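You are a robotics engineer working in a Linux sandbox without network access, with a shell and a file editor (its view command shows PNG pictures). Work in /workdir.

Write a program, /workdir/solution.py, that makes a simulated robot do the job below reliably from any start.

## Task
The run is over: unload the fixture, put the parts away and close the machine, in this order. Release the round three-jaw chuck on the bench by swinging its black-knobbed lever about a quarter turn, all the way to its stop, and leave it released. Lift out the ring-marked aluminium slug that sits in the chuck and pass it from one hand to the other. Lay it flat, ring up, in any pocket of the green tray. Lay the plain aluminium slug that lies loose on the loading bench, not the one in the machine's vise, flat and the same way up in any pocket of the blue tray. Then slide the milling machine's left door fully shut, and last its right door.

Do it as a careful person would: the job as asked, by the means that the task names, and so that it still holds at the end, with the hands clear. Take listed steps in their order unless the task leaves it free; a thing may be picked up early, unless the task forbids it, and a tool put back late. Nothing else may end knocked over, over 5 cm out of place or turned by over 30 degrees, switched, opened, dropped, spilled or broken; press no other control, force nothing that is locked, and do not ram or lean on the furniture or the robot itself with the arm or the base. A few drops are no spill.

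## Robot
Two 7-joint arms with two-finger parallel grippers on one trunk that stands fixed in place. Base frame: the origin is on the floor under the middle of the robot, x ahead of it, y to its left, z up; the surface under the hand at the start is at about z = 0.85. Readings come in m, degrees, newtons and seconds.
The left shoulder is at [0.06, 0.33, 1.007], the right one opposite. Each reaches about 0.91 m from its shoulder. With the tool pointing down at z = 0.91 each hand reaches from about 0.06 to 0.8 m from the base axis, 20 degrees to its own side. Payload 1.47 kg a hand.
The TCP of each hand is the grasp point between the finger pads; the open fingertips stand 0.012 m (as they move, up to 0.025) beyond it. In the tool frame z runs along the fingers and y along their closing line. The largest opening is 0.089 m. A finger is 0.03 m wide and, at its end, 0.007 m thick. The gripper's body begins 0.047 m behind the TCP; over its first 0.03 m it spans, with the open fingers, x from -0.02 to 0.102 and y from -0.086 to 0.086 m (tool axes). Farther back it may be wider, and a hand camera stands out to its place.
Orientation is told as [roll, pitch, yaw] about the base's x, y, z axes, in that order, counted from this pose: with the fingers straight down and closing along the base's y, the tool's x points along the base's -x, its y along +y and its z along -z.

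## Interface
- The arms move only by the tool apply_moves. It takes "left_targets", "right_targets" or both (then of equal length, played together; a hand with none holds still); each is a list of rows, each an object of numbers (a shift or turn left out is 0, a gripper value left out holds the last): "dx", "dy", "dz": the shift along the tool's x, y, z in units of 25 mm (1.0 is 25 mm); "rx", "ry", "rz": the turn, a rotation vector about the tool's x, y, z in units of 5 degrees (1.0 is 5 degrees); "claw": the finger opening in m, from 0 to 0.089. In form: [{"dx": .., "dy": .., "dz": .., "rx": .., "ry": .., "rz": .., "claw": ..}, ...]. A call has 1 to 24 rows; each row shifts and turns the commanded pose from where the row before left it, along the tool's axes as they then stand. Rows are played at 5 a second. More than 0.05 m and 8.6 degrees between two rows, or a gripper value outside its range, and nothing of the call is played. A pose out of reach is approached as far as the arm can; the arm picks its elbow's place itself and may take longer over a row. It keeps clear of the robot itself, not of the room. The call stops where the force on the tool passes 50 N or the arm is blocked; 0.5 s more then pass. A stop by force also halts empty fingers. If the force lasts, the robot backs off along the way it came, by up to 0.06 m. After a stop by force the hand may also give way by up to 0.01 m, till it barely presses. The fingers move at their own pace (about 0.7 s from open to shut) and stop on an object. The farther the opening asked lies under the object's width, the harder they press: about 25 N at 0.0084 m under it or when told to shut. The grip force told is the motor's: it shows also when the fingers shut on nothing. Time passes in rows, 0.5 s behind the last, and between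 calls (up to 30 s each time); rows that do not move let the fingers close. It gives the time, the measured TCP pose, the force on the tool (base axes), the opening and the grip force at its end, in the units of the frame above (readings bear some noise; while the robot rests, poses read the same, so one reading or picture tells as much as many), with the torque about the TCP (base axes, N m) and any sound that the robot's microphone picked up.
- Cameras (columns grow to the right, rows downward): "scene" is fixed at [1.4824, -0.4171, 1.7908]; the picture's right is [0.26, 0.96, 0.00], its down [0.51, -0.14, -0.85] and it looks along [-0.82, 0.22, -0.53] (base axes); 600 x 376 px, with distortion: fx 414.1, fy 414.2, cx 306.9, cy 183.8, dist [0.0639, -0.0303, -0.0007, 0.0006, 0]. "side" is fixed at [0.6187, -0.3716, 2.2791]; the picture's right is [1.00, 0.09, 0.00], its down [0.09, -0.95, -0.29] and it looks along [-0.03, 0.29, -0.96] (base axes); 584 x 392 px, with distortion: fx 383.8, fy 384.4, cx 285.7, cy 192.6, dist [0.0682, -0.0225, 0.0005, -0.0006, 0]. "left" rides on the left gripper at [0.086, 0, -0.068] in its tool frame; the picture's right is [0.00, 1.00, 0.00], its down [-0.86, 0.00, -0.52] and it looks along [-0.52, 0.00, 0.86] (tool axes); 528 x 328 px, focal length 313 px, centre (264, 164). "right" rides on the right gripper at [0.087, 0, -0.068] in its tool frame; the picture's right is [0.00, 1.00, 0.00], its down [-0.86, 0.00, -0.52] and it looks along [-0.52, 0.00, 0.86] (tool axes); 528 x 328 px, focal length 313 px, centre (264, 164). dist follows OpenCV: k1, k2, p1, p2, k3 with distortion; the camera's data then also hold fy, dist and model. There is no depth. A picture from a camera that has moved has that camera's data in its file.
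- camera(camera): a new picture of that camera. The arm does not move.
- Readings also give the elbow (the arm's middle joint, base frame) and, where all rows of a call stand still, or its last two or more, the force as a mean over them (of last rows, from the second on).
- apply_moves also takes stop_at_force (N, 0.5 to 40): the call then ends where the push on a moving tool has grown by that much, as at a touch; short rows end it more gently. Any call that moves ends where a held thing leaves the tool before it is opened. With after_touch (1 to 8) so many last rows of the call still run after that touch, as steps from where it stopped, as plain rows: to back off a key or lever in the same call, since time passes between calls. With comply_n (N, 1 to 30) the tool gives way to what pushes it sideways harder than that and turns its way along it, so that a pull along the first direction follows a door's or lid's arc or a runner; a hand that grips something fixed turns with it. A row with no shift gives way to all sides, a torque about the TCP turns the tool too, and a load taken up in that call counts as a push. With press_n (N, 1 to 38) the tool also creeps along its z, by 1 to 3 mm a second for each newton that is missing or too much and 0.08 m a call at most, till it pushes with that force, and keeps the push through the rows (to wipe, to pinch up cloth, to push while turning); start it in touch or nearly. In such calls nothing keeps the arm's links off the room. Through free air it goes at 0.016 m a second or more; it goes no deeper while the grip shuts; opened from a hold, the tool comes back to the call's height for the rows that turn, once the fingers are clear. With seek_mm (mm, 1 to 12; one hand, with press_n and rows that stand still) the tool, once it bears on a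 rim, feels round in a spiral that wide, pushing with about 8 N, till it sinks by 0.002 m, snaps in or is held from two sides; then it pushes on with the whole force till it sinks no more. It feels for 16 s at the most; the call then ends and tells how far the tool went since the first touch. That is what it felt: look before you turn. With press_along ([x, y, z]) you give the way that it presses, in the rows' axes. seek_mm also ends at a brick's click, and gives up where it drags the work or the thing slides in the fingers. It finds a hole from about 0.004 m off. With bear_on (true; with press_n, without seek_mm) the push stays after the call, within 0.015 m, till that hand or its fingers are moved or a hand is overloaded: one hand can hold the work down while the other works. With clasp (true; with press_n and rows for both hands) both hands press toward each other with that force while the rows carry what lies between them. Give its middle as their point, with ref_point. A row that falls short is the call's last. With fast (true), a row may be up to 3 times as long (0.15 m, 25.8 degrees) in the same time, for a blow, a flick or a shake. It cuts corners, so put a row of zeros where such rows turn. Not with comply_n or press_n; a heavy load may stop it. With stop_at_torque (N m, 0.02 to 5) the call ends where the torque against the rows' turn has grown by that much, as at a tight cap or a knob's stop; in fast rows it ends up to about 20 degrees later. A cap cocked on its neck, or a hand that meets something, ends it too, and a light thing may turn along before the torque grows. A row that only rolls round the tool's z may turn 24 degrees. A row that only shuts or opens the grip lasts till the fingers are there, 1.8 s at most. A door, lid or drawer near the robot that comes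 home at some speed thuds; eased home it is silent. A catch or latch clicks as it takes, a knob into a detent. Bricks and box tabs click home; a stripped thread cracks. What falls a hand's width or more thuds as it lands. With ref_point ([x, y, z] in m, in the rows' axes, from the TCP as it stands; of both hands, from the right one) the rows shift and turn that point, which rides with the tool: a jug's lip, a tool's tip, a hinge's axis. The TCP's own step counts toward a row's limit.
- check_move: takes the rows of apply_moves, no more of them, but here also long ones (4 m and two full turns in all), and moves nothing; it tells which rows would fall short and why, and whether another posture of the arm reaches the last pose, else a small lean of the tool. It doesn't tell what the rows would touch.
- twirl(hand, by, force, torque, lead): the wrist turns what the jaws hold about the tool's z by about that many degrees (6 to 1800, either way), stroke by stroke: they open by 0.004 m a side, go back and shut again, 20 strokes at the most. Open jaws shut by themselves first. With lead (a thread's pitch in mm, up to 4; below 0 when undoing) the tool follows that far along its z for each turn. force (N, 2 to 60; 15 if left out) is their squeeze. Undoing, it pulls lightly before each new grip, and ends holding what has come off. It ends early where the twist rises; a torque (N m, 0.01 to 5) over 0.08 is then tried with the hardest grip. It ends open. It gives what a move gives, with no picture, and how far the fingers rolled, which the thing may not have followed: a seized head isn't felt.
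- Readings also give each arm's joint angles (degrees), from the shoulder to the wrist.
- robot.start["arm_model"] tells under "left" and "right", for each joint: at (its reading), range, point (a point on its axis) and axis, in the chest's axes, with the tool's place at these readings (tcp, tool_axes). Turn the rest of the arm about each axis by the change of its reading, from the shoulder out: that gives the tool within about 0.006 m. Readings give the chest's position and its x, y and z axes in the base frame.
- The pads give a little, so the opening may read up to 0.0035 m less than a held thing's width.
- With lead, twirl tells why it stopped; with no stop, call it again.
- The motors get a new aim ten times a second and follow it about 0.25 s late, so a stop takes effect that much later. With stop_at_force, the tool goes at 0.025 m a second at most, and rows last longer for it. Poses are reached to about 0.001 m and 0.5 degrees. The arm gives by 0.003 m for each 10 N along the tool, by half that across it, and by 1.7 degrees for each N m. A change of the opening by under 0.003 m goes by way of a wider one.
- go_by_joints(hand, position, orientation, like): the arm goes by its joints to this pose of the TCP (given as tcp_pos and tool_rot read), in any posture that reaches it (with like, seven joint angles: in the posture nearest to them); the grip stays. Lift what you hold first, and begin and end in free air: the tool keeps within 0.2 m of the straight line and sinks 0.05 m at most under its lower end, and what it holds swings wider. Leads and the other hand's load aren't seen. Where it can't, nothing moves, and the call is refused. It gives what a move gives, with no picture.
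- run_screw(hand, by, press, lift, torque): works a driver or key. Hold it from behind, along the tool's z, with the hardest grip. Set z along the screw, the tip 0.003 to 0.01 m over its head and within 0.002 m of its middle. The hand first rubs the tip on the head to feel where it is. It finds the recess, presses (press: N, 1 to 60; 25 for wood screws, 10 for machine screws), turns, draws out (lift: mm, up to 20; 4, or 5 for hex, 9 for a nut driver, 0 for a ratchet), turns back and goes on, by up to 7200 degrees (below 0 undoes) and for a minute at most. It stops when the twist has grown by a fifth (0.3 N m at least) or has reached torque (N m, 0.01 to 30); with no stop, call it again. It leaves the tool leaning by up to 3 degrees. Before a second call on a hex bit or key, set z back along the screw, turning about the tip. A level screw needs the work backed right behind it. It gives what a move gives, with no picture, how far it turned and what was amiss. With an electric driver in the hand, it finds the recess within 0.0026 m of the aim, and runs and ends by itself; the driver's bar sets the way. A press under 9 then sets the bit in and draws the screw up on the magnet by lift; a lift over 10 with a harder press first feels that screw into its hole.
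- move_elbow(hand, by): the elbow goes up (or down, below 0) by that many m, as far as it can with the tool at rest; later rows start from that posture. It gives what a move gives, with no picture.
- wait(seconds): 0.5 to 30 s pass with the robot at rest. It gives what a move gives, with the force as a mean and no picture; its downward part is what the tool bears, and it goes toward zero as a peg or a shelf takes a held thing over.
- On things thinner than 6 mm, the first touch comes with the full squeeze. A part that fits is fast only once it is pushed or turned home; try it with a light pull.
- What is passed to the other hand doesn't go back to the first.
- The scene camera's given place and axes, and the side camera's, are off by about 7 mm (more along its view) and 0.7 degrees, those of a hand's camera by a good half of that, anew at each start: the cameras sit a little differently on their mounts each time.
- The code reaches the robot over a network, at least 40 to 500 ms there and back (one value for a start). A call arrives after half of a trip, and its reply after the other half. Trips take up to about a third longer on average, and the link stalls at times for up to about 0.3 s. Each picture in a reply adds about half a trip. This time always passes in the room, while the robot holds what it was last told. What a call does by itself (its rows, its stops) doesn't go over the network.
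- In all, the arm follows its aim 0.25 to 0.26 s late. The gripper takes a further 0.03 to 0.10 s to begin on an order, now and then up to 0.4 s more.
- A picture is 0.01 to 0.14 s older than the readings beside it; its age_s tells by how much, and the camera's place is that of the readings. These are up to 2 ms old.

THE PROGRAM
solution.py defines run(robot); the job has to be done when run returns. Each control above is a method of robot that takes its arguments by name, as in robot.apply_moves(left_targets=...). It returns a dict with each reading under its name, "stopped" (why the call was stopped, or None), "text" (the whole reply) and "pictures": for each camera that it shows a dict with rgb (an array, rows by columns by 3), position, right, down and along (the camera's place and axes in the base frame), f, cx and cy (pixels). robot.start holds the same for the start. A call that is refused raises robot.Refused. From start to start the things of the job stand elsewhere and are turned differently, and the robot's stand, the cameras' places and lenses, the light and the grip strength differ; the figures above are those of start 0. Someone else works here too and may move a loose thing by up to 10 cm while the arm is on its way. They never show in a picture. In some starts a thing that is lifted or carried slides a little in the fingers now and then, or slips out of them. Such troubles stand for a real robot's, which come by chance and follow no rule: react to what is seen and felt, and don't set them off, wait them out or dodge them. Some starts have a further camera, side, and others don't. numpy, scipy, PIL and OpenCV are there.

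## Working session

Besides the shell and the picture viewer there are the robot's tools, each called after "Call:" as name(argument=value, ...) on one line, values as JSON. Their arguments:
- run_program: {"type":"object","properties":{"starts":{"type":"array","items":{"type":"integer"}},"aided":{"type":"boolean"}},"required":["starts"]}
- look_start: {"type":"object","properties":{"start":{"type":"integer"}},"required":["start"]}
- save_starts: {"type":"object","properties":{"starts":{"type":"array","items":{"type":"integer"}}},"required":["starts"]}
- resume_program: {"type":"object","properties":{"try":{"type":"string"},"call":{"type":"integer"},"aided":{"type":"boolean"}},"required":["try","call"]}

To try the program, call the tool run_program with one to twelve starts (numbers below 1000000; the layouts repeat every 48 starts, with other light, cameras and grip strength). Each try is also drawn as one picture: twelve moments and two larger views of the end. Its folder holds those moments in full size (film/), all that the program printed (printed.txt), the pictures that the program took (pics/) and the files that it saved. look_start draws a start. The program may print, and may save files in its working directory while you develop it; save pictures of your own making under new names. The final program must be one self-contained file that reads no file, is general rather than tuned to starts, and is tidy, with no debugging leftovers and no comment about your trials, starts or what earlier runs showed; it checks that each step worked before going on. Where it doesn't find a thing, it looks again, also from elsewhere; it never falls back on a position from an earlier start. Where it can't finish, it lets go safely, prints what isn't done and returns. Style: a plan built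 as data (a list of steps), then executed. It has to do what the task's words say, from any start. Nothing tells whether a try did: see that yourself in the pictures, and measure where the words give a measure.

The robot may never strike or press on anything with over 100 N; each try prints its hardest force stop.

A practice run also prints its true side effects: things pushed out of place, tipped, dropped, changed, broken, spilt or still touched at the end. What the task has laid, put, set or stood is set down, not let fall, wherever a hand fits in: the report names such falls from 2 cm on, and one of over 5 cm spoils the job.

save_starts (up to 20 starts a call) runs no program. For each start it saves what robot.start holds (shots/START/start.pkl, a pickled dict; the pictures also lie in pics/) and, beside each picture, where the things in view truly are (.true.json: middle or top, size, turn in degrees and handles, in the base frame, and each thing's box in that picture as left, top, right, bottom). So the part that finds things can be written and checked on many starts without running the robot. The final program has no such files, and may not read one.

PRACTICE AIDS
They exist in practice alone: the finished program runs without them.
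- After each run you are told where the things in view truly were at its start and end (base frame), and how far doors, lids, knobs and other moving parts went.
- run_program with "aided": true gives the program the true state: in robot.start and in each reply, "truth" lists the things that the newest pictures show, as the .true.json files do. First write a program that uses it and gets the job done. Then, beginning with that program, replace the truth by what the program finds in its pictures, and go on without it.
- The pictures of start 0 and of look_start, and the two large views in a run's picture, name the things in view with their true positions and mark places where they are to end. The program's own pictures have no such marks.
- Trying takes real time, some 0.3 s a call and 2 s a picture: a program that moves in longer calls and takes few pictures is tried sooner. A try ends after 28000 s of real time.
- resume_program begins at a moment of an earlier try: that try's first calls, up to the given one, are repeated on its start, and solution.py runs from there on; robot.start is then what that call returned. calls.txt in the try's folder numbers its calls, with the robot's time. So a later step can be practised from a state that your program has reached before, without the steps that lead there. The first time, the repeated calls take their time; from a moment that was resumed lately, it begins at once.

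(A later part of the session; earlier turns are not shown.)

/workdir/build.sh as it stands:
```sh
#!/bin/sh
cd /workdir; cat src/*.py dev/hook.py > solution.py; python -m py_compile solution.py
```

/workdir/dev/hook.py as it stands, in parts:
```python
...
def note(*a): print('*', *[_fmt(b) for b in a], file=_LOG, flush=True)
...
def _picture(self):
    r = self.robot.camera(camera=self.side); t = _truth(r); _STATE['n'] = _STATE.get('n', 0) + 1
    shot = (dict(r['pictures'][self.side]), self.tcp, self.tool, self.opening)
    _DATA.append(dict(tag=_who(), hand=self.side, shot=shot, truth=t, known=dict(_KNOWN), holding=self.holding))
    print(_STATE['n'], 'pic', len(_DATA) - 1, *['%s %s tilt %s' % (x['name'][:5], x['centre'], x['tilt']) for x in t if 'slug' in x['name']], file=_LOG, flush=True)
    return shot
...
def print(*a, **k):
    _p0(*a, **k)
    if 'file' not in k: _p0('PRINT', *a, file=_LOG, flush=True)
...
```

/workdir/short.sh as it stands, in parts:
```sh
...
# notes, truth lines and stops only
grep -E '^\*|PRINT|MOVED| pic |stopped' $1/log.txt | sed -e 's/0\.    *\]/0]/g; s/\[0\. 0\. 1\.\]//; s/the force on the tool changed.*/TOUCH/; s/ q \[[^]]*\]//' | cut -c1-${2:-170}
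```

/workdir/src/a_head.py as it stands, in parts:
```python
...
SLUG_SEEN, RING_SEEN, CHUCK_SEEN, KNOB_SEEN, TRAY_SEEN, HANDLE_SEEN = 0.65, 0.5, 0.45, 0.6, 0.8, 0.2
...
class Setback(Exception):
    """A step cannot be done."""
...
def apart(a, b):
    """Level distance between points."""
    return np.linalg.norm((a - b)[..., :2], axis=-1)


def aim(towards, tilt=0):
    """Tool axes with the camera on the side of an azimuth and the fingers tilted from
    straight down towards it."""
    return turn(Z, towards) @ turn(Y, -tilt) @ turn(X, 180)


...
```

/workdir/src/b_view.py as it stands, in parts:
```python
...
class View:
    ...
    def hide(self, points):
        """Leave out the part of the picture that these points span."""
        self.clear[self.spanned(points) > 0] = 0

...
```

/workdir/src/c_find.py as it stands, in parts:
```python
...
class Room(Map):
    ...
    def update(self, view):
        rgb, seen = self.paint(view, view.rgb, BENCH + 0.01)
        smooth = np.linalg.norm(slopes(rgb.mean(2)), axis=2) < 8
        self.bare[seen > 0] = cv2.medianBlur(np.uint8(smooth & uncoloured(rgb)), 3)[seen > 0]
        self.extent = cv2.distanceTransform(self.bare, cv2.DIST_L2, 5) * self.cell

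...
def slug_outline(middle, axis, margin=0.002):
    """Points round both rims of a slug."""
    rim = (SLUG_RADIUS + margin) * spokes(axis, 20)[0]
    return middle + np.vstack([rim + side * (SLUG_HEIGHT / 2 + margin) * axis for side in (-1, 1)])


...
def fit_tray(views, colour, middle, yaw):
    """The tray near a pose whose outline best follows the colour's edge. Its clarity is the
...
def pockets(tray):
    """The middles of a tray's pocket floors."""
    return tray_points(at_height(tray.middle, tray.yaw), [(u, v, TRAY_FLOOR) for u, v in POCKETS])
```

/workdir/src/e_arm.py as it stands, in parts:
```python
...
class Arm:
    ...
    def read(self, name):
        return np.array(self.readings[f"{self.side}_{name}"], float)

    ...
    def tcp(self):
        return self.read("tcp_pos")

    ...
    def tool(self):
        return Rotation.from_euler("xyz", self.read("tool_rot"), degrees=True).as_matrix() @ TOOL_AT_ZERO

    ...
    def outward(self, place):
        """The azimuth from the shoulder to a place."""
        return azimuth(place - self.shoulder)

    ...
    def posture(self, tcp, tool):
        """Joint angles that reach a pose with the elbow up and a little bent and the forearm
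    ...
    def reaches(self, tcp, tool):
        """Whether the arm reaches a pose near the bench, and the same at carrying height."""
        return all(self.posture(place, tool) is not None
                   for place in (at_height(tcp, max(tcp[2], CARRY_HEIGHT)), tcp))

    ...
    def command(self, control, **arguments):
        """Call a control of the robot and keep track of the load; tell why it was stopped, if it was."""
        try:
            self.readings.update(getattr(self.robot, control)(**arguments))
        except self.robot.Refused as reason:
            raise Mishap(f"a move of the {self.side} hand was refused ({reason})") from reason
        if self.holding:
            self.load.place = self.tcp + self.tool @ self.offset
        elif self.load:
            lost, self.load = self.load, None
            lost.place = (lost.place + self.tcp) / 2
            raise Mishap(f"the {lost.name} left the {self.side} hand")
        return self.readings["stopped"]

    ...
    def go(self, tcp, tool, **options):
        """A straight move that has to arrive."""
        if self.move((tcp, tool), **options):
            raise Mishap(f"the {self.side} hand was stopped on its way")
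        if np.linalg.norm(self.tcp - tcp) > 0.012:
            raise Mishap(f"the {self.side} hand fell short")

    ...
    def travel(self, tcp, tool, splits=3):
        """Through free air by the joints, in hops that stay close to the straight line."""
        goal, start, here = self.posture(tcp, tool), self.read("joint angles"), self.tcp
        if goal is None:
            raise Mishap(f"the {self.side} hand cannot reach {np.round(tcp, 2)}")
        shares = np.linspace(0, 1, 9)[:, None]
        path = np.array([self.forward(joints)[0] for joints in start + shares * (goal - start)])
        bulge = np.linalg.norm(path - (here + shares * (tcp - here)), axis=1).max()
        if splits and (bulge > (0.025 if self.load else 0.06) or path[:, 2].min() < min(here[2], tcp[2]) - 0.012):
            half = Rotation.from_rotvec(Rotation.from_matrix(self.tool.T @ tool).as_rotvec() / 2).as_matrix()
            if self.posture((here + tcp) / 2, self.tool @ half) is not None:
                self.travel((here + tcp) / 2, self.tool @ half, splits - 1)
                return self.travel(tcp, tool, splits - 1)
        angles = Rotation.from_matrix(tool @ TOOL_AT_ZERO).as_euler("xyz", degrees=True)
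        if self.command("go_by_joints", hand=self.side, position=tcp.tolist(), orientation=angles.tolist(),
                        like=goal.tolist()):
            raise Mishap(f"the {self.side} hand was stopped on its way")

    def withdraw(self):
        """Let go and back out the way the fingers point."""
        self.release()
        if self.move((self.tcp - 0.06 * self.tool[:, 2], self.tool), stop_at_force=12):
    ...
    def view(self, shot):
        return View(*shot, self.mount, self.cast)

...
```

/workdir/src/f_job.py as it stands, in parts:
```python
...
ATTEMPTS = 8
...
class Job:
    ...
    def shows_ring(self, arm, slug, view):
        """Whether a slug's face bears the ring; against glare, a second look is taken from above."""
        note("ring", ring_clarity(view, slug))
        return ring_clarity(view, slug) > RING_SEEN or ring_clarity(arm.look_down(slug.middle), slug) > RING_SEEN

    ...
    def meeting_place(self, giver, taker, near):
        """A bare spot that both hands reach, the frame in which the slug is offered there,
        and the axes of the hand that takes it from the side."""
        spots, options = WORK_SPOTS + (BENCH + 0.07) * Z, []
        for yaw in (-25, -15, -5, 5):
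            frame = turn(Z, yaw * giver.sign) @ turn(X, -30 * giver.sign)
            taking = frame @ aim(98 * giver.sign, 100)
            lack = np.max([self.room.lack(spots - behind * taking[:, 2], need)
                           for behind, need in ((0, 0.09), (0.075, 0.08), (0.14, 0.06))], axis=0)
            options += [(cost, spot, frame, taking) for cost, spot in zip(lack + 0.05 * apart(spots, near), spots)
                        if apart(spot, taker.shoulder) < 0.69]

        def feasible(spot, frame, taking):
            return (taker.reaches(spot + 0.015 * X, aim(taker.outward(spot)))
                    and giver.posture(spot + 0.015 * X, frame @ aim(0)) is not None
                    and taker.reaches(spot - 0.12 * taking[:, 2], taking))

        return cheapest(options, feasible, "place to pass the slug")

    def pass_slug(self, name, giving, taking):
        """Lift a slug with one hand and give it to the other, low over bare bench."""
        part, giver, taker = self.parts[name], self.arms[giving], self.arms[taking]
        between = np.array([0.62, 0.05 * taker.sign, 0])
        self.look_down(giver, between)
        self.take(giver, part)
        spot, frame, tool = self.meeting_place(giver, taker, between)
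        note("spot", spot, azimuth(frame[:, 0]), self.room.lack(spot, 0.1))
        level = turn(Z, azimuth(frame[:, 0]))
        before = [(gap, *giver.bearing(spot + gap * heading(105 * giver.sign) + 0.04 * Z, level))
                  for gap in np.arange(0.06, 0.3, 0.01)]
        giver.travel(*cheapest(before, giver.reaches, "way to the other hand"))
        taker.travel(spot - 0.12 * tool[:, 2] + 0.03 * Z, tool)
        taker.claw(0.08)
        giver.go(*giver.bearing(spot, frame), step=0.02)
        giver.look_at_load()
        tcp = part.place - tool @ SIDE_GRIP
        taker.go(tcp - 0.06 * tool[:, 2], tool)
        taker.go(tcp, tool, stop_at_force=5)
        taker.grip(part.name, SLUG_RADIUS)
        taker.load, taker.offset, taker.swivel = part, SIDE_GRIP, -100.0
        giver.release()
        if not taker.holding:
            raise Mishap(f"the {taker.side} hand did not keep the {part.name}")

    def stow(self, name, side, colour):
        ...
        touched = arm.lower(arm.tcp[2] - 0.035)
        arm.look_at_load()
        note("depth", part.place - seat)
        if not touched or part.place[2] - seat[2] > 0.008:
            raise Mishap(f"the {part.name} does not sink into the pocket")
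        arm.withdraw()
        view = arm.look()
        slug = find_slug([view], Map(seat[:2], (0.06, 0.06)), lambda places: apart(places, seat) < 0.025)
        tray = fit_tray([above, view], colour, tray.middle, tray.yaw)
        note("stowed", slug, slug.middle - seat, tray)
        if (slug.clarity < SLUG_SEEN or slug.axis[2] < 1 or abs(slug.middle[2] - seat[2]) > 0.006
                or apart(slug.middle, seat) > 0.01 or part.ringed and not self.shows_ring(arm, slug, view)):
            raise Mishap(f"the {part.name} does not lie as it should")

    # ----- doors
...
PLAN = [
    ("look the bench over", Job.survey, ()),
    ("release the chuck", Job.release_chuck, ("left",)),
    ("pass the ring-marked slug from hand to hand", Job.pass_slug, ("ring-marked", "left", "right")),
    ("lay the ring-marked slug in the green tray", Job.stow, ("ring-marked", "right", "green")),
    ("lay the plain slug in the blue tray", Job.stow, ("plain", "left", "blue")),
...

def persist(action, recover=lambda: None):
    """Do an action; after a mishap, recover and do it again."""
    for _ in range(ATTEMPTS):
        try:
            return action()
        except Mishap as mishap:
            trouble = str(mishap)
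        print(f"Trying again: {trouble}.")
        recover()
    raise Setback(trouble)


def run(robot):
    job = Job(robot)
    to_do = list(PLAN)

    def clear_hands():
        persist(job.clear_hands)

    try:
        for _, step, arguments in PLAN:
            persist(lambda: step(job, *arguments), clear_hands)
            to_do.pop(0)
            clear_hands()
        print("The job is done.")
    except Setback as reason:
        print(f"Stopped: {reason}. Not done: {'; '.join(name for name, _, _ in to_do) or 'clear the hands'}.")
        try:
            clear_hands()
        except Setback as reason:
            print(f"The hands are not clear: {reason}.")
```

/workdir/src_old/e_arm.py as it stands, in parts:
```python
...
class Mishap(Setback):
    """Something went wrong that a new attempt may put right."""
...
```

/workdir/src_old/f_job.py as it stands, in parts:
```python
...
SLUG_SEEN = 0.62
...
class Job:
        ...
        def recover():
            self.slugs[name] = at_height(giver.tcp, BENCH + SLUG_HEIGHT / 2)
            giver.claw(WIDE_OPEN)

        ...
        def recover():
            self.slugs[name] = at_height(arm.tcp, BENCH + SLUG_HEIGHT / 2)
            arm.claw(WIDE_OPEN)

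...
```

```bash
cd /workdir && python - <<'EOF'
import re
def sub(path, old, new, count=1):
    s = open(path).read()
    assert s.count(old) >= 1, (path, old)
    open(path, 'w').write(s.replace(old, new, count))

sub('src/e_arm.py', '''        try:
            self.readings.update(getattr(self.robot, control)(**arguments))
        except self.robot.Refused as reason:
            raise Mishap(f"a move of the {self.side} hand was refused ({reason})") from reason
''', '''        self.readings.update(getattr(self.robot, control)(**arguments))
''')
sub('src/e_arm.py', '''        if self.command("go_by_joints", hand=self.side, position=tcp.tolist(), orientation=angles.tolist(),
                        like=goal.tolist()):
            raise Mishap(f"the {self.side} hand was stopped on its way")
''', '''        try:
            if self.command("go_by_joints", hand=self.side, position=tcp.tolist(), orientation=angles.tolist(),
                            like=goal.tolist()):
                raise Mishap(f"the {self.side} hand was stopped on its way")
        except self.robot.Refused:
            self.go(tcp, tool)
''')
sub('src/e_arm.py', '''"""Through free air by the joints, in hops that stay close to the straight line."""''',
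 '''"""Through free air by the joints, in hops that stay close to the straight line; where the
        joints find no way, along the line itself."""''')
sub('src/f_job.py', '''        """A bare spot that both hands reach, the frame in which the slug is offered there,
        and the axes of the hand that takes it from the side."""''', '''        """A bare spot that both hands reach, the frame in which the slug is offered there,
        and the pose in which the other hand waits to take it from the side."""''')
sub('src/f_job.py', '''            options += [(cost, spot, frame, taking) for cost, spot in zip(lack + 0.05 * apart(spots, near), spots)
                        if apart(spot, taker.shoulder) < 0.69]

        def feasible(spot, frame, taking):
            return (taker.reaches(spot + 0.015 * X, aim(taker.outward(spot)))
                    and giver.posture(spot + 0.015 * X, frame @ aim(0)) is not None
                    and taker.reaches(spot - 0.12 * taking[:, 2], taking))
''', '''            options += [(cost, spot, frame, spot - 0.12 * taking[:, 2] + 0.03 * Z, taking)
                        for cost, spot in zip(lack + 0.05 * apart(spots, near), spots)
                        if apart(spot, taker.shoulder) < 0.69]

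        def feasible(spot, frame, waiting, taking):
            return (taker.reaches(spot + 0.015 * X, aim(taker.outward(spot)))
                    and giver.posture(spot + 0.015 * X, frame @ aim(0)) is not None
                    and taker.reaches(waiting, taking) and taker.reaches(spot, taking))
''')
sub('src/f_job.py', 'spot, frame, tool = self.meeting_place', 'spot, frame, waiting, tool = self.meeting_place')
sub('src/f_job.py', 'taker.travel(spot - 0.12 * tool[:, 2] + 0.03 * Z, tool)', 'taker.travel(waiting, tool)')
sub('src/f_job.py', '''        tray = fit_tray([above, view], colour, tray.middle, tray.yaw)
        note("stowed", slug, slug.middle - seat, tray)
        if (slug.clarity < SLUG_SEEN or slug.axis[2] < 1 or abs(slug.middle[2] - seat[2]) > 0.006
                or apart(slug.middle, seat) > 0.01 or part.ringed and not self.shows_ring(arm, slug, view)):
            raise Mishap(f"the {part.name} does not lie as it should")
''', '''        ring_as_asked = not part.ringed or self.shows_ring(arm, slug, view)
        view.hide(slug_outline(slug.middle, slug.axis))
        tray = fit_tray([above, view], colour, tray.middle, tray.yaw)
        note("stowed", slug, slug.middle - seat, tray)
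        flat = slug.clarity > SLUG_SEEN and slug.axis[2] == 1 and abs(slug.middle[2] - seat[2]) < 0.006
        if not (flat and ring_as_asked and tray.clarity > TRAY_SEEN and apart(slug.middle, pockets(tray)[index]) < 0.01):
            raise Mishap(f"the {part.name} does not lie as it should")
''')
s = open('src/f_job.py').read()
i = s.index('def persist(')
s = s[:i] + '''def run(robot):
    job = Job(robot)
    to_do = list(PLAN)

    def persist(action, recover=lambda: None):
        """Do an action; after a mishap, recover and do it again."""
        for _ in range(ATTEMPTS):
            try:
                return action()
            except (Mishap, robot.Refused) as mishap:
                trouble = str(mishap)
            print(f"Trying again: {trouble}.")
            recover()
        raise Setback(trouble)

    def clear_hands():
        persist(job.clear_hands)

    try:
        for _, step, arguments in PLAN:
            persist(lambda: step(job, *arguments), clear_hands)
            to_do.pop(0)
            clear_hands()
        print("The job is done.")
    except Setback as reason:
        print(f"Stopped: {reason}. Not done: {'; '.join(name for name, _, _ in to_do) or 'clear the hands'}.")
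        try:
            clear_hands()
        except Setback as reason:
            print(f"The hands are not clear: {reason}.")
'''
open('src/f_job.py','w').write(s)
sub('dev/hook.py', '''    shot = (dict(r['pictures']''', '''    if len(_DATA) == 0: print('KEYS', list(r), r['text'][:600], file=_LOG)
    shot = (dict(r['pictures']''')
EOF
./build.sh
```

```text
(no output)
```

Call:
run_program(starts=[12,13,14,15,16,17,18,33], aided=true)

```text
start 12: the program ran to its end; ended at 484 s after 250 calls; force stops 0; side effects: none; picture: runs/014_start12/film.png
truly, at the start (base frame, m): chuck lever middle [0.539, 0.301, 0.896], turned to 90.3 degrees (shut 0.0, open 100.0); ring-marked aluminium slug middle [0.64, 0.36, 0.918], turned -90.0 degrees; done tray top [0.342, -0.248, 0.855], turned 95.0 degrees; round aluminium slug middle [0.48, 0.424, 0.865], turned 49.0 degrees; raw tray top [0.34, 0.097, 0.855], turned 47.0 degrees; left sliding door middle [0.969, 0.541, 1.372], slid to 0.353 (shut 0.0, open 0.353); right sliding door middle [0.969, -0.576, 1.372], slid to 0.353 (shut 0.0, open 0.353)
truly, at the end (base frame, m): chuck lever middle [0.582, 0.461, 0.896], turned to -0.0 degrees (shut 0.0, open 100.0); ring-marked aluminium slug middle [0.373, -0.172, 0.87], turned -68.0 degrees; done tray top [0.342, -0.248, 0.855], turned 95.0 degrees; round aluminium slug middle [0.363, 0.177, 0.87], turned 10.0 degrees; raw tray top [0.34, 0.097, 0.855], turned 47.0 degrees; left sliding door middle [0.969, 0.188, 1.372], slid to 0.0 (shut 0.0, open 0.353); right sliding door middle [0.969, -0.223, 1.372], slid to -0.0 (shut 0.0, open 0.353); green parts tray middle [0.342, -0.248, 0.859], turned 95.0 degrees; inspection stamp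 middle [0.525, -0.25, 0.885], turned -85.0 degrees; right chuck jaw middle [0.614, 0.315, 0.911], slid to -0.0 (shut 0.0, open 0.01); ink pad middle [0.525, -0.36, 0.856], turned -93.0 degrees; left chuck jaw middle [0.614, 0.405, 0.911], slid to -0.0 (shut 0.0, open 0.01); chip brush middle [0.61, -0.33, 0.858], turned 88.0 degrees; blue parts tray middle [0.34, 0.097, 0.859], turned 47.0 degrees; oilstone middle [0.555, 0.15, 0.862], turned -15.0 degrees; rear chuck jaw middle [0.692, 0.36, 0.911], slid to -0.0 (shut 0.0, open 0.01)
truly, parts that move: chuck lever turns from 0 (shut) to 100 (open) degrees: 90.3 at the start, -0 to 90.3 on the way, -0 at the end; left sliding door slides from 0 (shut) to 353 (open) mm: 353 at the start, -0 to 353 on the way, 0 at the end; right sliding door slides from 0 (shut) to 353 (open) mm: 353 at the start, -0 to 353 on the way, -0 at the end; right chuck jaw slides from 0 (shut) to 10 (open) mm: 7.9 at the start, -0 to 7.9 on the way, -0 at the end; left chuck jaw slides from 0 (shut) to 10 (open) mm: 7.9 at the start, -0 to 7.9 on the way, -0 at the end; rear chuck jaw slides from 0 (shut) to 10 (open) mm: 7.9 at the start, -0 to 7.9 on the way, -0 at the end; gauge plunger knob slides from 0 (shut) to 15 (open) mm: -0 at the start, -0 to -0 on the way, -0 at the end; air valve lever turns from 0 (shut) to 90 (open) degrees: 90 at the start, 90 to 90 on the way, 90 at the end
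The job is done.

start 13: the program ran to its end; ended at 459 s after 265 calls; force stops 0; side effects: none; picture: runs/014_start13/film.png
truly, at the start (base frame, m): chuck lever middle [0.539, 0.301, 0.896], turned to 90.3 degrees (shut 0.0, open 100.0); ring-marked aluminium slug middle [0.64, 0.36, 0.918], turned -90.0 degrees; done tray top [0.311, -0.309, 0.855], turned 88.0 degrees; round aluminium slug middle [0.397, 0.174, 0.865], turned -65.0 degrees; raw tray top [0.404, -0.051, 0.855], turned 92.0 degrees; left sliding door middle [0.969, 0.541, 1.372], slid to 0.353 (shut 0.0, open 0.353); right sliding door middle [0.969, -0.577, 1.372], slid to 0.353 (shut 0.0, open 0.353)
truly, at the end (base frame, m): chuck lever middle [0.582, 0.461, 0.896], turned to -0.0 degrees (shut 0.0, open 100.0); ring-marked aluminium slug middle [0.35, -0.235, 0.87], turned -80.0 degrees; done tray top [0.311, -0.309, 0.855], turned 88.0 degrees; round aluminium slug middle [0.367, 0.022, 0.87], turned -85.0 degrees; raw tray top [0.404, -0.051, 0.855], turned 92.0 degrees; left sliding door middle [0.969, 0.188, 1.372], slid to -0.0 (shut 0.0, open 0.353); right sliding door middle [0.969, -0.224, 1.372], slid to 0.0 (shut 0.0, open 0.353); green parts tray middle [0.311, -0.309, 0.859], turned 88.0 degrees; inspection stamp middle [0.525, -0.25, 0.885], turned -85.0 degrees; right chuck jaw middle [0.614, 0.315, 0.911], slid to -0.0 (shut 0.0, open 0.01); ink pad middle [0.525, -0.36, 0.856], turned -93.0 degrees; left chuck jaw middle [0.614, 0.405, 0.911], slid to -0.0 (shut 0.0, open 0.01); chip brush middle [0.61, -0.33, 0.858], turned 88.0 degrees; oilstone middle [0.555, 0.15, 0.862], turned -15.0 degrees; rear chuck jaw middle [0.692, 0.36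, 0.911], slid to -0.0 (shut 0.0, open 0.01)
truly, parts that move: chuck lever turns from 0 (shut) to 100 (open) degrees: 90.3 at the start, -0 to 90.3 on the way, -0 at the end; left sliding door slides from 0 (shut) to 353 (open) mm: 353 at the start, -0 to 353 on the way, -0 at the end; right sliding door slides from 0 (shut) to 353 (open) mm: 353 at the start, -0 to 353 on the way, 0 at the end; right chuck jaw slides from 0 (shut) to 10 (open) mm: 7.9 at the start, -0 to 7.9 on the way, -0 at the end; left chuck jaw slides from 0 (shut) to 10 (open) mm: 7.9 at the start, -0 to 7.9 on the way, -0 at the end; rear chuck jaw slides from 0 (shut) to 10 (open) mm: 7.9 at the start, -0 to 7.9 on the way, -0 at the end; gauge plunger knob slides from 0 (shut) to 15 (open) mm: -0 at the start, -0 to -0 on the way, -0 at the end; air valve lever turns from 0 (shut) to 90 (open) degrees: 90 at the start, 90 to 90 on the way, 90 at the end
Trying again: the ring-marked slug left the left hand.
The job is done.

start 14: the program ran to its end; ended at 491 s after 264 calls; force stops 0; side effects: none; picture: runs/014_start14/film.png
truly, at the start (base frame, m): chuck lever middle [0.539, 0.301, 0.896], turned to 90.3 degrees (shut 0.0, open 100.0); ring-marked aluminium slug middle [0.64, 0.36, 0.918], turned -90.0 degrees; done tray top [0.339, -0.372, 0.855], turned -12.0 degrees; round aluminium slug middle [0.49, 0.326, 0.865], turned 166.0 degrees; raw tray top [0.355, 0.164, 0.855], turned 177.0 degrees; left sliding door middle [0.969, 0.541, 1.372], slid to 0.353 (shut 0.0, open 0.353); right sliding door middle [0.969, -0.577, 1.372], slid to 0.353 (shut 0.0, open 0.353)
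truly, at the end (base frame, m): chuck lever middle [0.582, 0.461, 0.896], turned to -0.0 degrees (shut 0.0, open 100.0); ring-marked aluminium slug middle [0.421, -0.351, 0.87], turned -102.0 degrees; done tray top [0.339, -0.372, 0.855], turned -12.0 degrees; round aluminium slug middle [0.431, 0.197, 0.87], turned 146.0 degrees; raw tray top [0.355, 0.164, 0.855], turned 177.0 degrees; left sliding door middle [0.969, 0.188, 1.372], slid to -0.0 (shut 0.0, open 0.353); right sliding door middle [0.969, -0.224, 1.372], slid to -0.0 (shut 0.0, open 0.353); green parts tray middle [0.339, -0.372, 0.859], turned -12.0 degrees; inspection stamp middle [0.525, -0.25, 0.885], turned -85.0 degrees; right chuck jaw middle [0.614, 0.315, 0.911], slid to -0.0 (shut 0.0, open 0.01); ink pad middle [0.525, -0.36, 0.856], turned -93.0 degrees; left chuck jaw middle [0.614, 0.405, 0.911], slid to -0.0 (shut 0.0, open 0.01); blue parts tray middle [0.355, 0.164, 0.859], turned 177.0 degrees; chip brush middle [0.61, -0.33, 0.858], turned 88.0 degrees; oilstone middle [0.555, 0.15, 0.862], turned -15.0 degrees; rear chuck jaw middle [0.692, 0.36, 0.911], slid to -0.0 (shut 0.0, open 0.01)
truly, parts that move: chuck lever turns from 0 (shut) to 100 (open) degrees: 90.3 at the start, -0 to 90.3 on the way, -0 at the end; left sliding door slides from 0 (shut) to 353 (open) mm: 353 at the start, -0 to 353 on the way, -0 at the end; right sliding door slides from 0 (shut) to 353 (open) mm: 353 at the start, -0 to 353 on the way, -0 at the end; right chuck jaw slides from 0 (shut) to 10 (open) mm: 7.9 at the start, -0 to 7.9 on the way, -0 at the end; left chuck jaw slides from 0 (shut) to 10 (open) mm: 7.9 at the start, -0 to 7.9 on the way, -0 at the end; rear chuck jaw slides from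 0 (shut) to 10 (open) mm: 7.9 at the start, -0 to 7.9 on the way, -0 at the end; gauge plunger knob slides from 0 (shut) to 15 (open) mm: -0 at the start, -0 to -0 on the way, -0 at the end; air valve lever turns from 0 (shut) to 90 (open) degrees: 90 at the start, 90 to 90 on the way, 90 at the end
Trying again: the right hand did not get hold of the ring-marked slug.
The job is done.

start 15: the program ran to its end; ended at 487 s after 247 calls; force stops 0; side effects: none; picture: runs/014_start15/film.png
truly, at the start (base frame, m): chuck lever middle [0.539, 0.301, 0.896], turned to 90.3 degrees (shut 0.0, open 100.0); ring-marked aluminium slug middle [0.64, 0.36, 0.918], turned -90.0 degrees; done tray top [0.318, -0.346, 0.855], turned -52.0 degrees; round aluminium slug middle [0.3, 0.245, 0.865], turned 62.0 degrees; raw tray top [0.336, 0.065, 0.855], turned 86.0 degrees; left sliding door middle [0.969, 0.541, 1.372], slid to 0.353 (shut 0.0, open 0.353); right sliding door middle [0.969, -0.577, 1.372], slid to 0.353 (shut 0.0, open 0.353)
truly, at the end (base frame, m): chuck lever middle [0.582, 0.461, 0.896], turned to -0.0 degrees (shut 0.0, open 100.0); ring-marked aluminium slug middle [0.349, -0.322, 0.87], turned -101.0 degrees; done tray top [0.318, -0.346, 0.855], turned -52.0 degrees; round aluminium slug middle [0.301, 0.141, 0.87], turned 74.0 degrees; raw tray top [0.336, 0.065, 0.855], turned 86.0 degrees; left sliding door middle [0.969, 0.188, 1.372], slid to -0.0 (shut 0.0, open 0.353); right sliding door middle [0.969, -0.224, 1.372], slid to -0.0 (shut 0.0, open 0.353); green parts tray middle [0.318, -0.346, 0.859], turned -52.0 degrees; inspection stamp middle [0.525, -0.25, 0.885], turned -85.0 degrees; right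 chuck jaw middle [0.614, 0.315, 0.911], slid to -0.0 (shut 0.0, open 0.01); ink pad middle [0.525, -0.36, 0.856], turned -93.0 degrees; left chuck jaw middle [0.614, 0.405, 0.911], slid to -0.0 (shut 0.0, open 0.01); chip brush middle [0.61, -0.33, 0.858], turned 88.0 degrees; oilstone middle [0.555, 0.15, 0.862], turned -15.0 degrees; rear chuck jaw middle [0.692, 0.36, 0.911], slid to -0.0 (shut 0.0, open 0.01)
truly, parts that move: chuck lever turns from 0 (shut) to 100 (open) degrees: 90.3 at the start, -0 to 90.3 on the way, -0 at the end; left sliding door slides from 0 (shut) to 353 (open) mm: 353 at the start, -0 to 353 on the way, -0 at the end; right sliding door slides from 0 (shut) to 353 (open) mm: 353 at the start, -0 to 353 on the way, -0 at the end; right chuck jaw slides from 0 (shut) to 10 (open) mm: 7.9 at the start, -0 to 7.9 on the way, -0 at the end; left chuck jaw slides from 0 (shut) to 10 (open) mm: 7.9 at the start, -0 to 7.9 on the way, -0 at the end; rear chuck jaw slides from 0 (shut) to 10 (open) mm: 7.9 at the start, -0 to 7.9 on the way, -0 at the end; gauge plunger knob slides from 0 (shut) to 15 (open) mm: -0 at the start, -0 to -0 on the way, -0 at the end; air valve lever turns from 0 (shut) to 90 (open) degrees: 90 at the start, 90 to 90 on the way, 90 at the end
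The job is done.

start 16: the program ran to its end; ended at 457 s after 261 calls; force stops 0; side effects: stamp tipped; stamp was pushed out of place; picture: runs/014_start16/film.png
truly, at the start (base frame, m): chuck lever middle [0.539, 0.401, 0.896], turned to 90.3 degrees (shut 0.0, open 100.0); ring-marked aluminium slug middle [0.64, 0.46, 0.918], turned -90.0 degrees; done tray top [0.354, -0.118, 0.855], turned -83.0 degrees; round aluminium slug middle [0.53, 0.362, 0.865], turned 113.0 degrees; raw tray top [0.328, 0.269, 0.855], turned 130.0 degrees; left sliding door middle [0.969, 0.641, 1.372], slid to 0.353 (shut 0.0, open 0.353); right sliding door middle [0.969, -0.476, 1.372], slid to 0.353 (shut 0.0, open 0.353)
truly, at the end (base frame, m): chuck lever middle [0.582, 0.561, 0.896], turned to -0.0 degrees (shut 0.0, open 100.0); ring-marked aluminium slug middle [0.393, -0.113, 0.87], turned -160.0 degrees; done tray top [0.354, -0.118, 0.855], turned -83.0 degrees; round aluminium slug middle [0.403, 0.237, 0.87], turned 97.0 degrees; raw tray top [0.329, 0.269, 0.855], turned 130.0 degrees; left sliding door middle [0.969, 0.288, 1.372], slid to -0.0 (shut 0.0, open 0.353); right sliding door middle [0.969, -0.123, 1.372], slid to 0.0 (shut 0.0, open 0.353); blue parts tray middle [0.329, 0.269, 0.859], turned 130.0 degrees; right chuck jaw middle [0.614, 0.415, 0.911], slid to -0.0 (shut 0.0, open 0.01); ink pad middle [0.525, -0.26, 0.856], turned -93.0 degrees; oilstone middle [0.555, 0.25, 0.862], turned -15.0 degrees; inspection stamp middle [0.48, -0.157, 0.864], turned -81.0 degrees; left chuck jaw middle [0.614, 0.505, 0.911], slid to -0.0 (shut 0.0, open 0.01); green parts tray middle [0.354, -0.118, 0.859], turned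 -83.0 degrees
truly, parts that move: chuck lever turns from 0 (shut) to 100 (open) degrees: 90.3 at the start, -0 to 90.3 on the way, -0 at the end; left sliding door slides from 0 (shut) to 353 (open) mm: 353 at the start, -0 to 353 on the way, -0 at the end; right sliding door slides from 0 (shut) to 353 (open) mm: 353 at the start, -0 to 353 on the way, 0 at the end; right chuck jaw slides from 0 (shut) to 10 (open) mm: 7.9 at the start, -0 to 7.9 on the way, -0 at the end; left chuck jaw slides from 0 (shut) to 10 (open) mm: 7.9 at the start, -0 to 7.9 on the way, -0 at the end; rear chuck jaw slides from 0 (shut) to 10 (open) mm: 7.9 at the start, -0 to 7.9 on the way, -0 at the end; gauge plunger knob slides from 0 (shut) to 15 (open) mm: -0 at the start, -0 to -0 on the way, -0 at the end; turn plus button slides from 0 (shut) to 4 (open) mm: -0 at the start, -0 to -0 on the way, -0 at the end
The job is done.

start 17: the program ran to its end; ended at 413 s after 246 calls; force stops 0; side effects: none; picture: runs/014_start17/film.png
truly, at the start (base frame, m): chuck lever middle [0.539, 0.301, 0.896], turned to 90.3 degrees (shut 0.0, open 100.0); ring-marked aluminium slug middle [0.64, 0.36, 0.918], turned -90.0 degrees; done tray top [0.36, -0.156, 0.855], turned -130.0 degrees; round aluminium slug middle [0.382, 0.468, 0.865], turned -96.0 degrees; raw tray top [0.356, 0.265, 0.855], turned 64.0 degrees; left sliding door middle [0.969, 0.541, 1.372], slid to 0.353 (shut 0.0, open 0.353); right sliding door middle [0.969, -0.577, 1.372], slid to 0.353 (shut 0.0, open 0.353)
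truly, at the end (base frame, m): chuck lever middle [0.582, 0.461, 0.896], turned to -0.0 degrees (shut 0.0, open 100.0); ring-marked aluminium slug middle [0.435, -0.123, 0.87], turned -69.0 degrees; done tray top [0.36, -0.156, 0.855], turned -130.0 degrees; round aluminium slug middle [0.354, 0.349, 0.87], turned -116.0 degrees; raw tray top [0.356, 0.265, 0.855], turned 64.0 degrees; left sliding door middle [0.969, 0.188, 1.372], slid to -0.0 (shut 0.0, open 0.353); right sliding door middle [0.969, -0.224, 1.372], slid to -0.0 (shut 0.0, open 0.353); blue parts tray middle [0.356, 0.265, 0.859], turned 64.0 degrees; inspection stamp middle [0.525, -0.25, 0.885], turned -85.0 degrees; right chuck jaw middle [0.614, 0.315, 0.911], slid to -0.0 (shut 0.0, open 0.01); ink pad middle [0.525, -0.36, 0.856], turned -93.0 degrees; left chuck jaw middle [0.614, 0.405, 0.911], slid to -0.0 (shut 0.0, open 0.01); green parts tray middle [0.36, -0.156, 0.859], turned -130.0 degrees; chip brush middle [0.61, -0.33, 0.858], turned 88.0 degrees; oilstone middle [0.555, 0.15, 0.862], turned -15.0 degrees; rear chuck jaw middle [0.692, 0.36, 0.911], slid to -0.0 (shut 0.0, open 0.01)
truly, parts that move: chuck lever turns from 0 (shut) to 100 (open) degrees: 90.3 at the start, -0 to 90.3 on the way, -0 at the end; left sliding door slides from 0 (shut) to 353 (open) mm: 353 at the start, -0 to 353 on the way, -0 at the end; right sliding door slides from 0 (shut) to 353 (open) mm: 353 at the start, -0 to 353 on the way, -0 at the end; right chuck jaw slides from 0 (shut) to 10 (open) mm: 7.9 at the start, -0 to 7.9 on the way, -0 at the end; left chuck jaw slides from 0 (shut) to 10 (open) mm: 7.9 at the start, -0 to 7.9 on the way, -0 at the end; rear chuck jaw slides from 0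 (shut) to 10 (open) mm: 7.9 at the start, -0 to 7.9 on the way, -0 at the end; gauge plunger knob slides from 0 (shut) to 15 (open) mm: -0 at the start, -0 to -0 on the way, -0 at the end; tool drawer slides from 0 (shut) to 380 (open) mm: 0 at the start, 0 to 0 on the way, 0 at the end
The job is done.

start 18: the program ran to its end; ended at 488 s after 247 calls; force stops 0; side effects: none; picture: runs/014_start18/film.png
truly, at the start (base frame, m): chuck lever middle [0.539, 0.251, 0.896], turned to 90.3 degrees (shut 0.0, open 100.0); ring-marked aluminium slug middle [0.64, 0.31, 0.918], turned -90.0 degrees; done tray top [0.322, -0.336, 0.855], turned -114.0 degrees; round aluminium slug middle [0.272, 0.32, 0.865], turned 129.0 degrees; raw tray top [0.348, 0.077, 0.855], turned -8.0 degrees; left sliding door middle [0.969, 0.491, 1.372], slid to 0.353 (shut 0.0, open 0.353); right sliding door middle [0.969, -0.627, 1.372], slid to 0.353 (shut 0.0, open 0.353)
truly, at the end (base frame, m): chuck lever middle [0.582, 0.411, 0.896], turned to -0.0 degrees (shut 0.0, open 100.0); ring-marked aluminium slug middle [0.389, -0.283, 0.87], turned -85.0 degrees; done tray top [0.322, -0.336, 0.855], turned -114.0 degrees; round aluminium slug middle [0.281, 0.123, 0.87], turned 88.0 degrees; raw tray top [0.348, 0.077, 0.855], turned -8.0 degrees; left sliding door middle [0.969, 0.138, 1.372], slid to 0.0 (shut 0.0, open 0.353); right sliding door middle [0.969, -0.274, 1.372], slid to 0.0 (shut 0.0, open 0.353); green parts tray middle [0.322, -0.336, 0.859], turned -114.0 degrees; inspection stamp middle [0.525, -0.3, 0.885], turned -85.0 degrees; left chuck jaw middle [0.614, 0.355, 0.911], slid to -0.0 (shut 0.0, open 0.01); right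 chuck jaw middle [0.614, 0.265, 0.911], slid to -0.0 (shut 0.0, open 0.01); ink pad middle [0.525, -0.41, 0.856], turned -93.0 degrees; chip brush middle [0.61, -0.38, 0.858], turned 88.0 degrees; rear chuck jaw middle [0.692, 0.31, 0.911], slid to -0.0 (shut 0.0, open 0.01)
truly, parts that move: chuck lever turns from 0 (shut) to 100 (open) degrees: 90.3 at the start, -0 to 90.3 on the way, -0 at the end; left sliding door slides from 0 (shut) to 353 (open) mm: 353 at the start, -0 to 353 on the way, 0 at the end; right sliding door slides from 0 (shut) to 353 (open) mm: 353 at the start, -0 to 353 on the way, 0 at the end; left chuck jaw slides from 0 (shut) to 10 (open) mm: 7.9 at the start, -0 to 7.9 on the way, -0 at the end; right chuck jaw slides from 0 (shut) to 10 (open) mm: 7.9 at the start, -0 to 7.9 on the way, -0 at the end; rear chuck jaw slides from 0 (shut) to 10 (open) mm: 7.9 at the start, -0 to 7.9 on the way, -0 at the end; gauge plunger knob slides from 0 (shut) to 15 (open) mm: -0 at the start, -0 to -0 on the way, -0 at the end; air valve lever turns from 0 (shut) to 90 (open) degrees: 90 at the start, 90 to 90 on the way, 90 at the end
The job is done.

start 33: the program ran to its end; ended at 904 s after 548 calls; force stops 0; side effects: none; picture: runs/014_start33/film.png
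truly, at the start (base frame, m): chuck lever middle [0.539, 0.401, 0.896], turned to 90.3 degrees (shut 0.0, open 100.0); ring-marked aluminium slug middle [0.64, 0.46, 0.918], turned -90.0 degrees; done tray top [0.336, -0.164, 0.855], turned -29.0 degrees; round aluminium slug middle [0.501, 0.598, 0.865], turned -60.0 degrees; raw tray top [0.342, 0.215, 0.855], turned 97.0 degrees; left sliding door middle [0.969, 0.641, 1.372], slid to 0.353 (shut 0.0, open 0.353); right sliding door middle [0.969, -0.476, 1.372], slid to 0.353 (shut 0.0, open 0.353); green parts tray middle [0.336, -0.164, 0.859], turned -29.0 degrees; ink pad middle [0.525, -0.26, 0.856], turned -93.0 degrees; inspection stamp middle [0.525, -0.15, 0.885], turned -85.0 degrees
truly, at the end (base frame, m): chuck lever middle [0.582, 0.561, 0.896], turned to -0.0 degrees (shut 0.0, open 100.0); ring-marked aluminium slug middle [0.355, -0.133, 0.87], turned -91.0 degrees; done tray top [0.336, -0.164, 0.855], turned -29.0 degrees; round aluminium slug middle [0.369, 0.293, 0.87], turned -98.0 degrees; raw tray top [0.342, 0.215, 0.855], turned 97.0 degrees; left sliding door middle [0.969, 0.288, 1.372], slid to -0.0 (shut 0.0, open 0.353); right sliding door middle [0.969, -0.147, 1.372], slid to 0.024 (shut 0.0, open 0.353); blue parts tray middle [0.342, 0.215, 0.859], turned 97.0 degrees; right chuck jaw middle [0.614, 0.415, 0.911], slid to -0.0 (shut 0.0, open 0.01); ink pad middle [0.525, -0.26, 0.856], turned -93.0 degrees; green parts tray middle [0.336, -0.164, 0.859], turned -29.0 degrees; oilstone middle [0.555, 0.25, 0.862], turned -15.0 degrees; inspection stamp middle [0.525, -0.15, 0.885], turned -85.0 degrees; left chuck jaw middle [0.614, 0.505, 0.911], slid to -0.0 (shut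 0.0, open 0.01)
truly, parts that move: chuck lever turns from 0 (shut) to 100 (open) degrees: 90.3 at the start, -0 to 90.3 on the way, -0 at the end; left sliding door slides from 0 (shut) to 353 (open) mm: 353 at the start, -0 to 353 on the way, -0 at the end; right sliding door slides from 0 (shut) to 353 (open) mm: 353 at the start, 24 to 353 on the way, 24 at the end; right chuck jaw slides from 0 (shut) to 10 (open) mm: 7.9 at the start, -0 to 7.9 on the way, -0 at the end; left chuck jaw slides from 0 (shut) to 10 (open) mm: 7.9 at the start, -0 to 7.9 on the way, -0 at the end; rear chuck jaw slides from 0 (shut) to 10 (open) mm: 7.9 at the start, -0 to 7.9 on the way, -0 at the end; gauge plunger knob slides from 0 (shut) to 15 (open) mm: -0 at the start, -0 to -0 on the way, -0 at the end; air valve lever turns from 0 (shut) to 90 (open) degrees: 90 at the start, 90 to 90 on the way, 90 at the end
Trying again: the right door is not fully shut.
Trying again: the right hand was stopped on its way.
Trying again: the right hand was stopped on its way.
Stopped: the handle of the right door is nowhere to be seen. Not done: shut the right door.
```

```bash
cd /workdir && grep KEYS runs/014_start16/log.txt | cut -c1-600; grep -n -B30 -A3 'MOVED insp' runs/014_start16/log.txt | sed -e 's/stopped in row/SIR/; s/the force on the tool changed.*/TOUCH/' | cut -c1-170 | head -50
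```

```text
KEYS ['stopped', 'text', 'taken', 'truth', 'pictures'] taken
```

```bash
cd /workdir && grep -E 'shut_door|^\* (door|handle)|PRINT' runs/014_start33/log.txt | grep -v locate_handle | sed -e 's/stopped in row/SIR/; s/the force on the tool changed/TOUCH/' | cut -c1-210 | head -70
```

```text
* handle [0.8744 0.4615 1.11  ] 0.720
* handle [0.8744 0.4622 1.11  ] 0.694
* handle [ 0.8794 -0.3065  1.11  ] 0.683
* handle [ 0.8744 -0.3045  1.11  ] 0.872
214 travel<travel<shut_door l t 353.7 [0.5503 0.3896 1.1775] F [0.5, -0.9, 0.2] w 0.071 q [-6, -30, 0, 137, 3, 17, -5]  
215 travel<travel<shut_door l t 355.8 [0.731  0.4386 1.1356] F [0.1, -0.6, -0.3] w 0.071 q [-52, 21, 54, 117, 21, -35, -33]  
216 claw<shut_door l t 356.7 [0.7314 0.4389 1.1359] F [-0.3, -0.4, -0.1] w 0.0651 q [-52, 21, 54, 117, 21, -35, -33]  
217 <genexpr><go<shut_door l t 359.0 [0.8185 0.4559 1.1207] F [-0.5, -0.1, 0.2] w 0.0651 q [-33, 35, 39, 93, 28, -30, -45]  
218 <genexpr><go<shut_door l t 361.9 [0.87   0.459  1.1104] F [0.4, 0.1, 0.3] w 0.0651 q [-22, 44, 30, 76, 31, -24, -48]  
219 claw<grip<shut_door l t 363.2 [0.869  0.4618 1.1106] F [-0.5, 3.1, 1.3] w 0.0284 q [-23, 44, 31, 76, 31, -24, -48]  
220 claw<shut_door l t 365.2 [0.8698 0.4588 1.11  ] F [-0.2, 0.3, 0.5] w 0.0336 q [-22, 44, 30, 76, 31, -24, -48]  
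221 <genexpr><shut_door l t 379.4 [0.8667 0.1331 1.1105] F [-1.1, 10.8, 0.3] w 0.0359 q [3, 46, 27, 71, 35, -22, -51]  
222 <genexpr><shut_door l t 382.4 [0.8686 0.1103 1.1111] F [-0.3, 3.7, -1.2] w 0.0348 q [8, 47, 23, 68, 36, -20, -51] SIR 12 (left hand): TOUCH by as much as was asked; the commanded pose now lies on the 
223 claw<grip<shut_door l t 383.6 [0.8692 0.1136 1.1111] F [0.4, 5.4, 0.0] w 0.0284 q [7, 47, 24, 68, 35, -20, -50]  
* door left [ 0.0015  0.0032 -0.0001] True [0.4 5.4 0. ]
224 claw<release<withdraw<shut_door l t 385.1 [0.8692 0.1136 1.1112] F [0.3, -0.3, -0.9] w 0.042 q [6, 47, 24, 68, 35, -20, -50]  
225 <genexpr><withdraw<shut_door l t 388.2 [0.8094 0.1233 1.1213] F [-0.1, -0.1, -1.1] w 0.042 q [-4, 36, 36, 90, 29, -29, -45]  
226 <genexpr><go<shut_door l t 389.9 [0.6787 0.1629 1.1454] F [0.4, 0.3, 0.3] w 0.042 q [-37, 10, 59, 126, 13, -34, -19]  
230 travel<travel<shut_door r t 399.2 [ 0.5517 -0.3249  1.1777] F [1.3, -0.5, 0.7] w 0.0723 q [0, -30, 0, 138, 1, 17, 0]  
231 travel<travel<shut_door r t 402.1 [ 0.7316 -0.3097  1.1354] F [-0.4, 1.0, 1.1] w 0.0723 q [56, 60, -98, 110, -41, -57, 93]  
232 claw<shut_door r t 403.1 [ 0.7321 -0.3099  1.1357] F [-1.0, -0.5, -1.0] w 0.0651 q [56, 60, -98, 110, -41, -57, 93]  
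233 <genexpr><go<shut_door r t 404.7 [ 0.82   -0.306   1.1194] F [0.7, 0.6, 1.1] w 0.0651 q [41, 61, -87, 87, -41, -47, 98]  
234 <genexpr><go<shut_door r t 407.4 [ 0.8685 -0.3081  1.1116] F [0.1, 0.6, 0.1] w 0.0651 q [30, 63, -80, 68, -45, -39, 104]  
235 claw<grip<shut_door r t 408.7 [ 0.8685 -0.3043  1.1117] F [0.4, 3.0, 1.3] w 0.0283 q [30, 63, -80, 69, -45, -39, 104]  
236 claw<shut_door r t 409.8 [ 0.8688 -0.3072  1.1122] F [0.1, 1.7, 0.6] w 0.0337 q [30, 63, -80, 68, -45, -39, 104]  
237 <genexpr><shut_door r t 424.2 [0.8812 0.0246 1.1095] F [0.3, -11.5, -2.6] w 0.0364 q [14, 69, 22, 29, -57, 3, 35]  
238 <genexpr><shut_door r t 425.8 [0.88   0.0272 1.11  ] F [-0.6, 0.1, 0.5] w 0.0372 q [14, 69, 23, 29, -56, 3, 34] SIR 5 (right hand): TOUCH by as much as was asked; the commanded pose now lies on the 
239 claw<grip<shut_door r t 426.9 [0.8809 0.0251 1.1097] F [-1.4, -3.9, -0.1] w 0.028 q [14, 69, 22, 29, -57, 3, 34]  
* door right [ 0.0103 -0.0199 -0.0015] True [-1.4 -3.9 -0.1]
240 claw<release<withdraw<shut_door r t 428.5 [0.8809 0.0251 1.1098] F [0.6, -0.5, -0.4] w 0.0414 q [14, 69, 22, 29, -57, 3, 34]  
241 <genexpr><withdraw<shut_door r t 431.7 [0.8243 0.002  1.1197] F [-0.5, -0.5, 0.3] w 0.0414 q [38, 52, -47, 60, -56, -24, 87]  
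242 <genexpr><go<shut_door r t 433.4 [ 0.7008 -0.0529  1.1432] F [-0.5, -0.2, -0.4] w 0.0414 q [74, 40, -79, 107, -41, -42, 72]  
PRINT Trying again: the right door is not fully shut.
* handle [ 0.7944 -0.25    1.11  ] 0.232
* handle [ 0.8625 -0.4482  1.11  ] 0.203
* handle [ 0.8631 -0.4483  1.11  ] 0.216
331 travel<travel<travel<shut_door r t 568.8 [ 0.72   -0.4273  1.1354] F [0.0, 1.0, 0.4] w 0.0414 q [-7, 11, 0, 122, 0, -33, 0]  
332 claw<shut_door r t 570.2 [ 0.7199 -0.4271  1.1355] F [0.2, -0.3, 0.1] w 0.0648 q [-7, 11, 0, 122, 0, -33, 0]  
333 <genexpr><go<shut_door r t 571.6 [ 0.8057 -0.44    1.1206] F [0.7, 0.5, -0.2] w 0.0648 q [-8, 27, 0, 101, 0, -28, 0]  
334 <genexpr><go<shut_door r t 574.2 [ 0.8428 -0.4459  1.1141] F [-0.8, -0.1, 0.1] w 0.0648 q [-9, 35, 1, 90, -1, -25, 0] SIR 2 (right hand): TOUCH by as much as was asked; the commanded pose now lies on the 
PRINT Trying again: the right hand was stopped on its way.
* handle [ 0.8056 -0.2355  1.11  ] 0.238
* handle [ 0.8631 -0.4482  1.11  ] 0.207
* handle [ 0.865 -0.45   1.11 ] 0.212
421 travel<travel<travel<shut_door r t 706.0 [ 0.7209 -0.4278  1.1353] F [-0.2, 0.9, 0.6] w 0.0648 q [-9, 11, 0, 122, 0, -34, 0]  
422 <genexpr><go<shut_door r t 707.3 [ 0.81   -0.4411  1.118 ] F [0.4, 0.9, 1.2] w 0.0648 q [-8, 28, 0, 100, 0, -28, 0]  
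423 <genexpr><go<shut_door r t 709.6 [ 0.8425 -0.4469  1.1139] F [-1.1, -0.7, 0.4] w 0.0648 q [-9, 34, 0, 90, 0, -24, 0] SIR 2 (right hand): TOUCH by as much as was asked; the commanded pose now lies on the 
PRINT Trying again: the right hand was stopped on its way.
* handle [ 0.8088 -0.232   1.11  ] 0.236
* handle [ 0.8638 -0.4482  1.11  ] 0.205
* handle [ 0.795  -0.2573  1.11  ] 0.235
* handle [ 0.9669 -0.0338  1.11  ] 0.284
* handle [0.8769 0.0242 1.11  ] 0.667
PRINT Stopped: the handle of the right door is nowhere to be seen. Not done: shut the right door.
```

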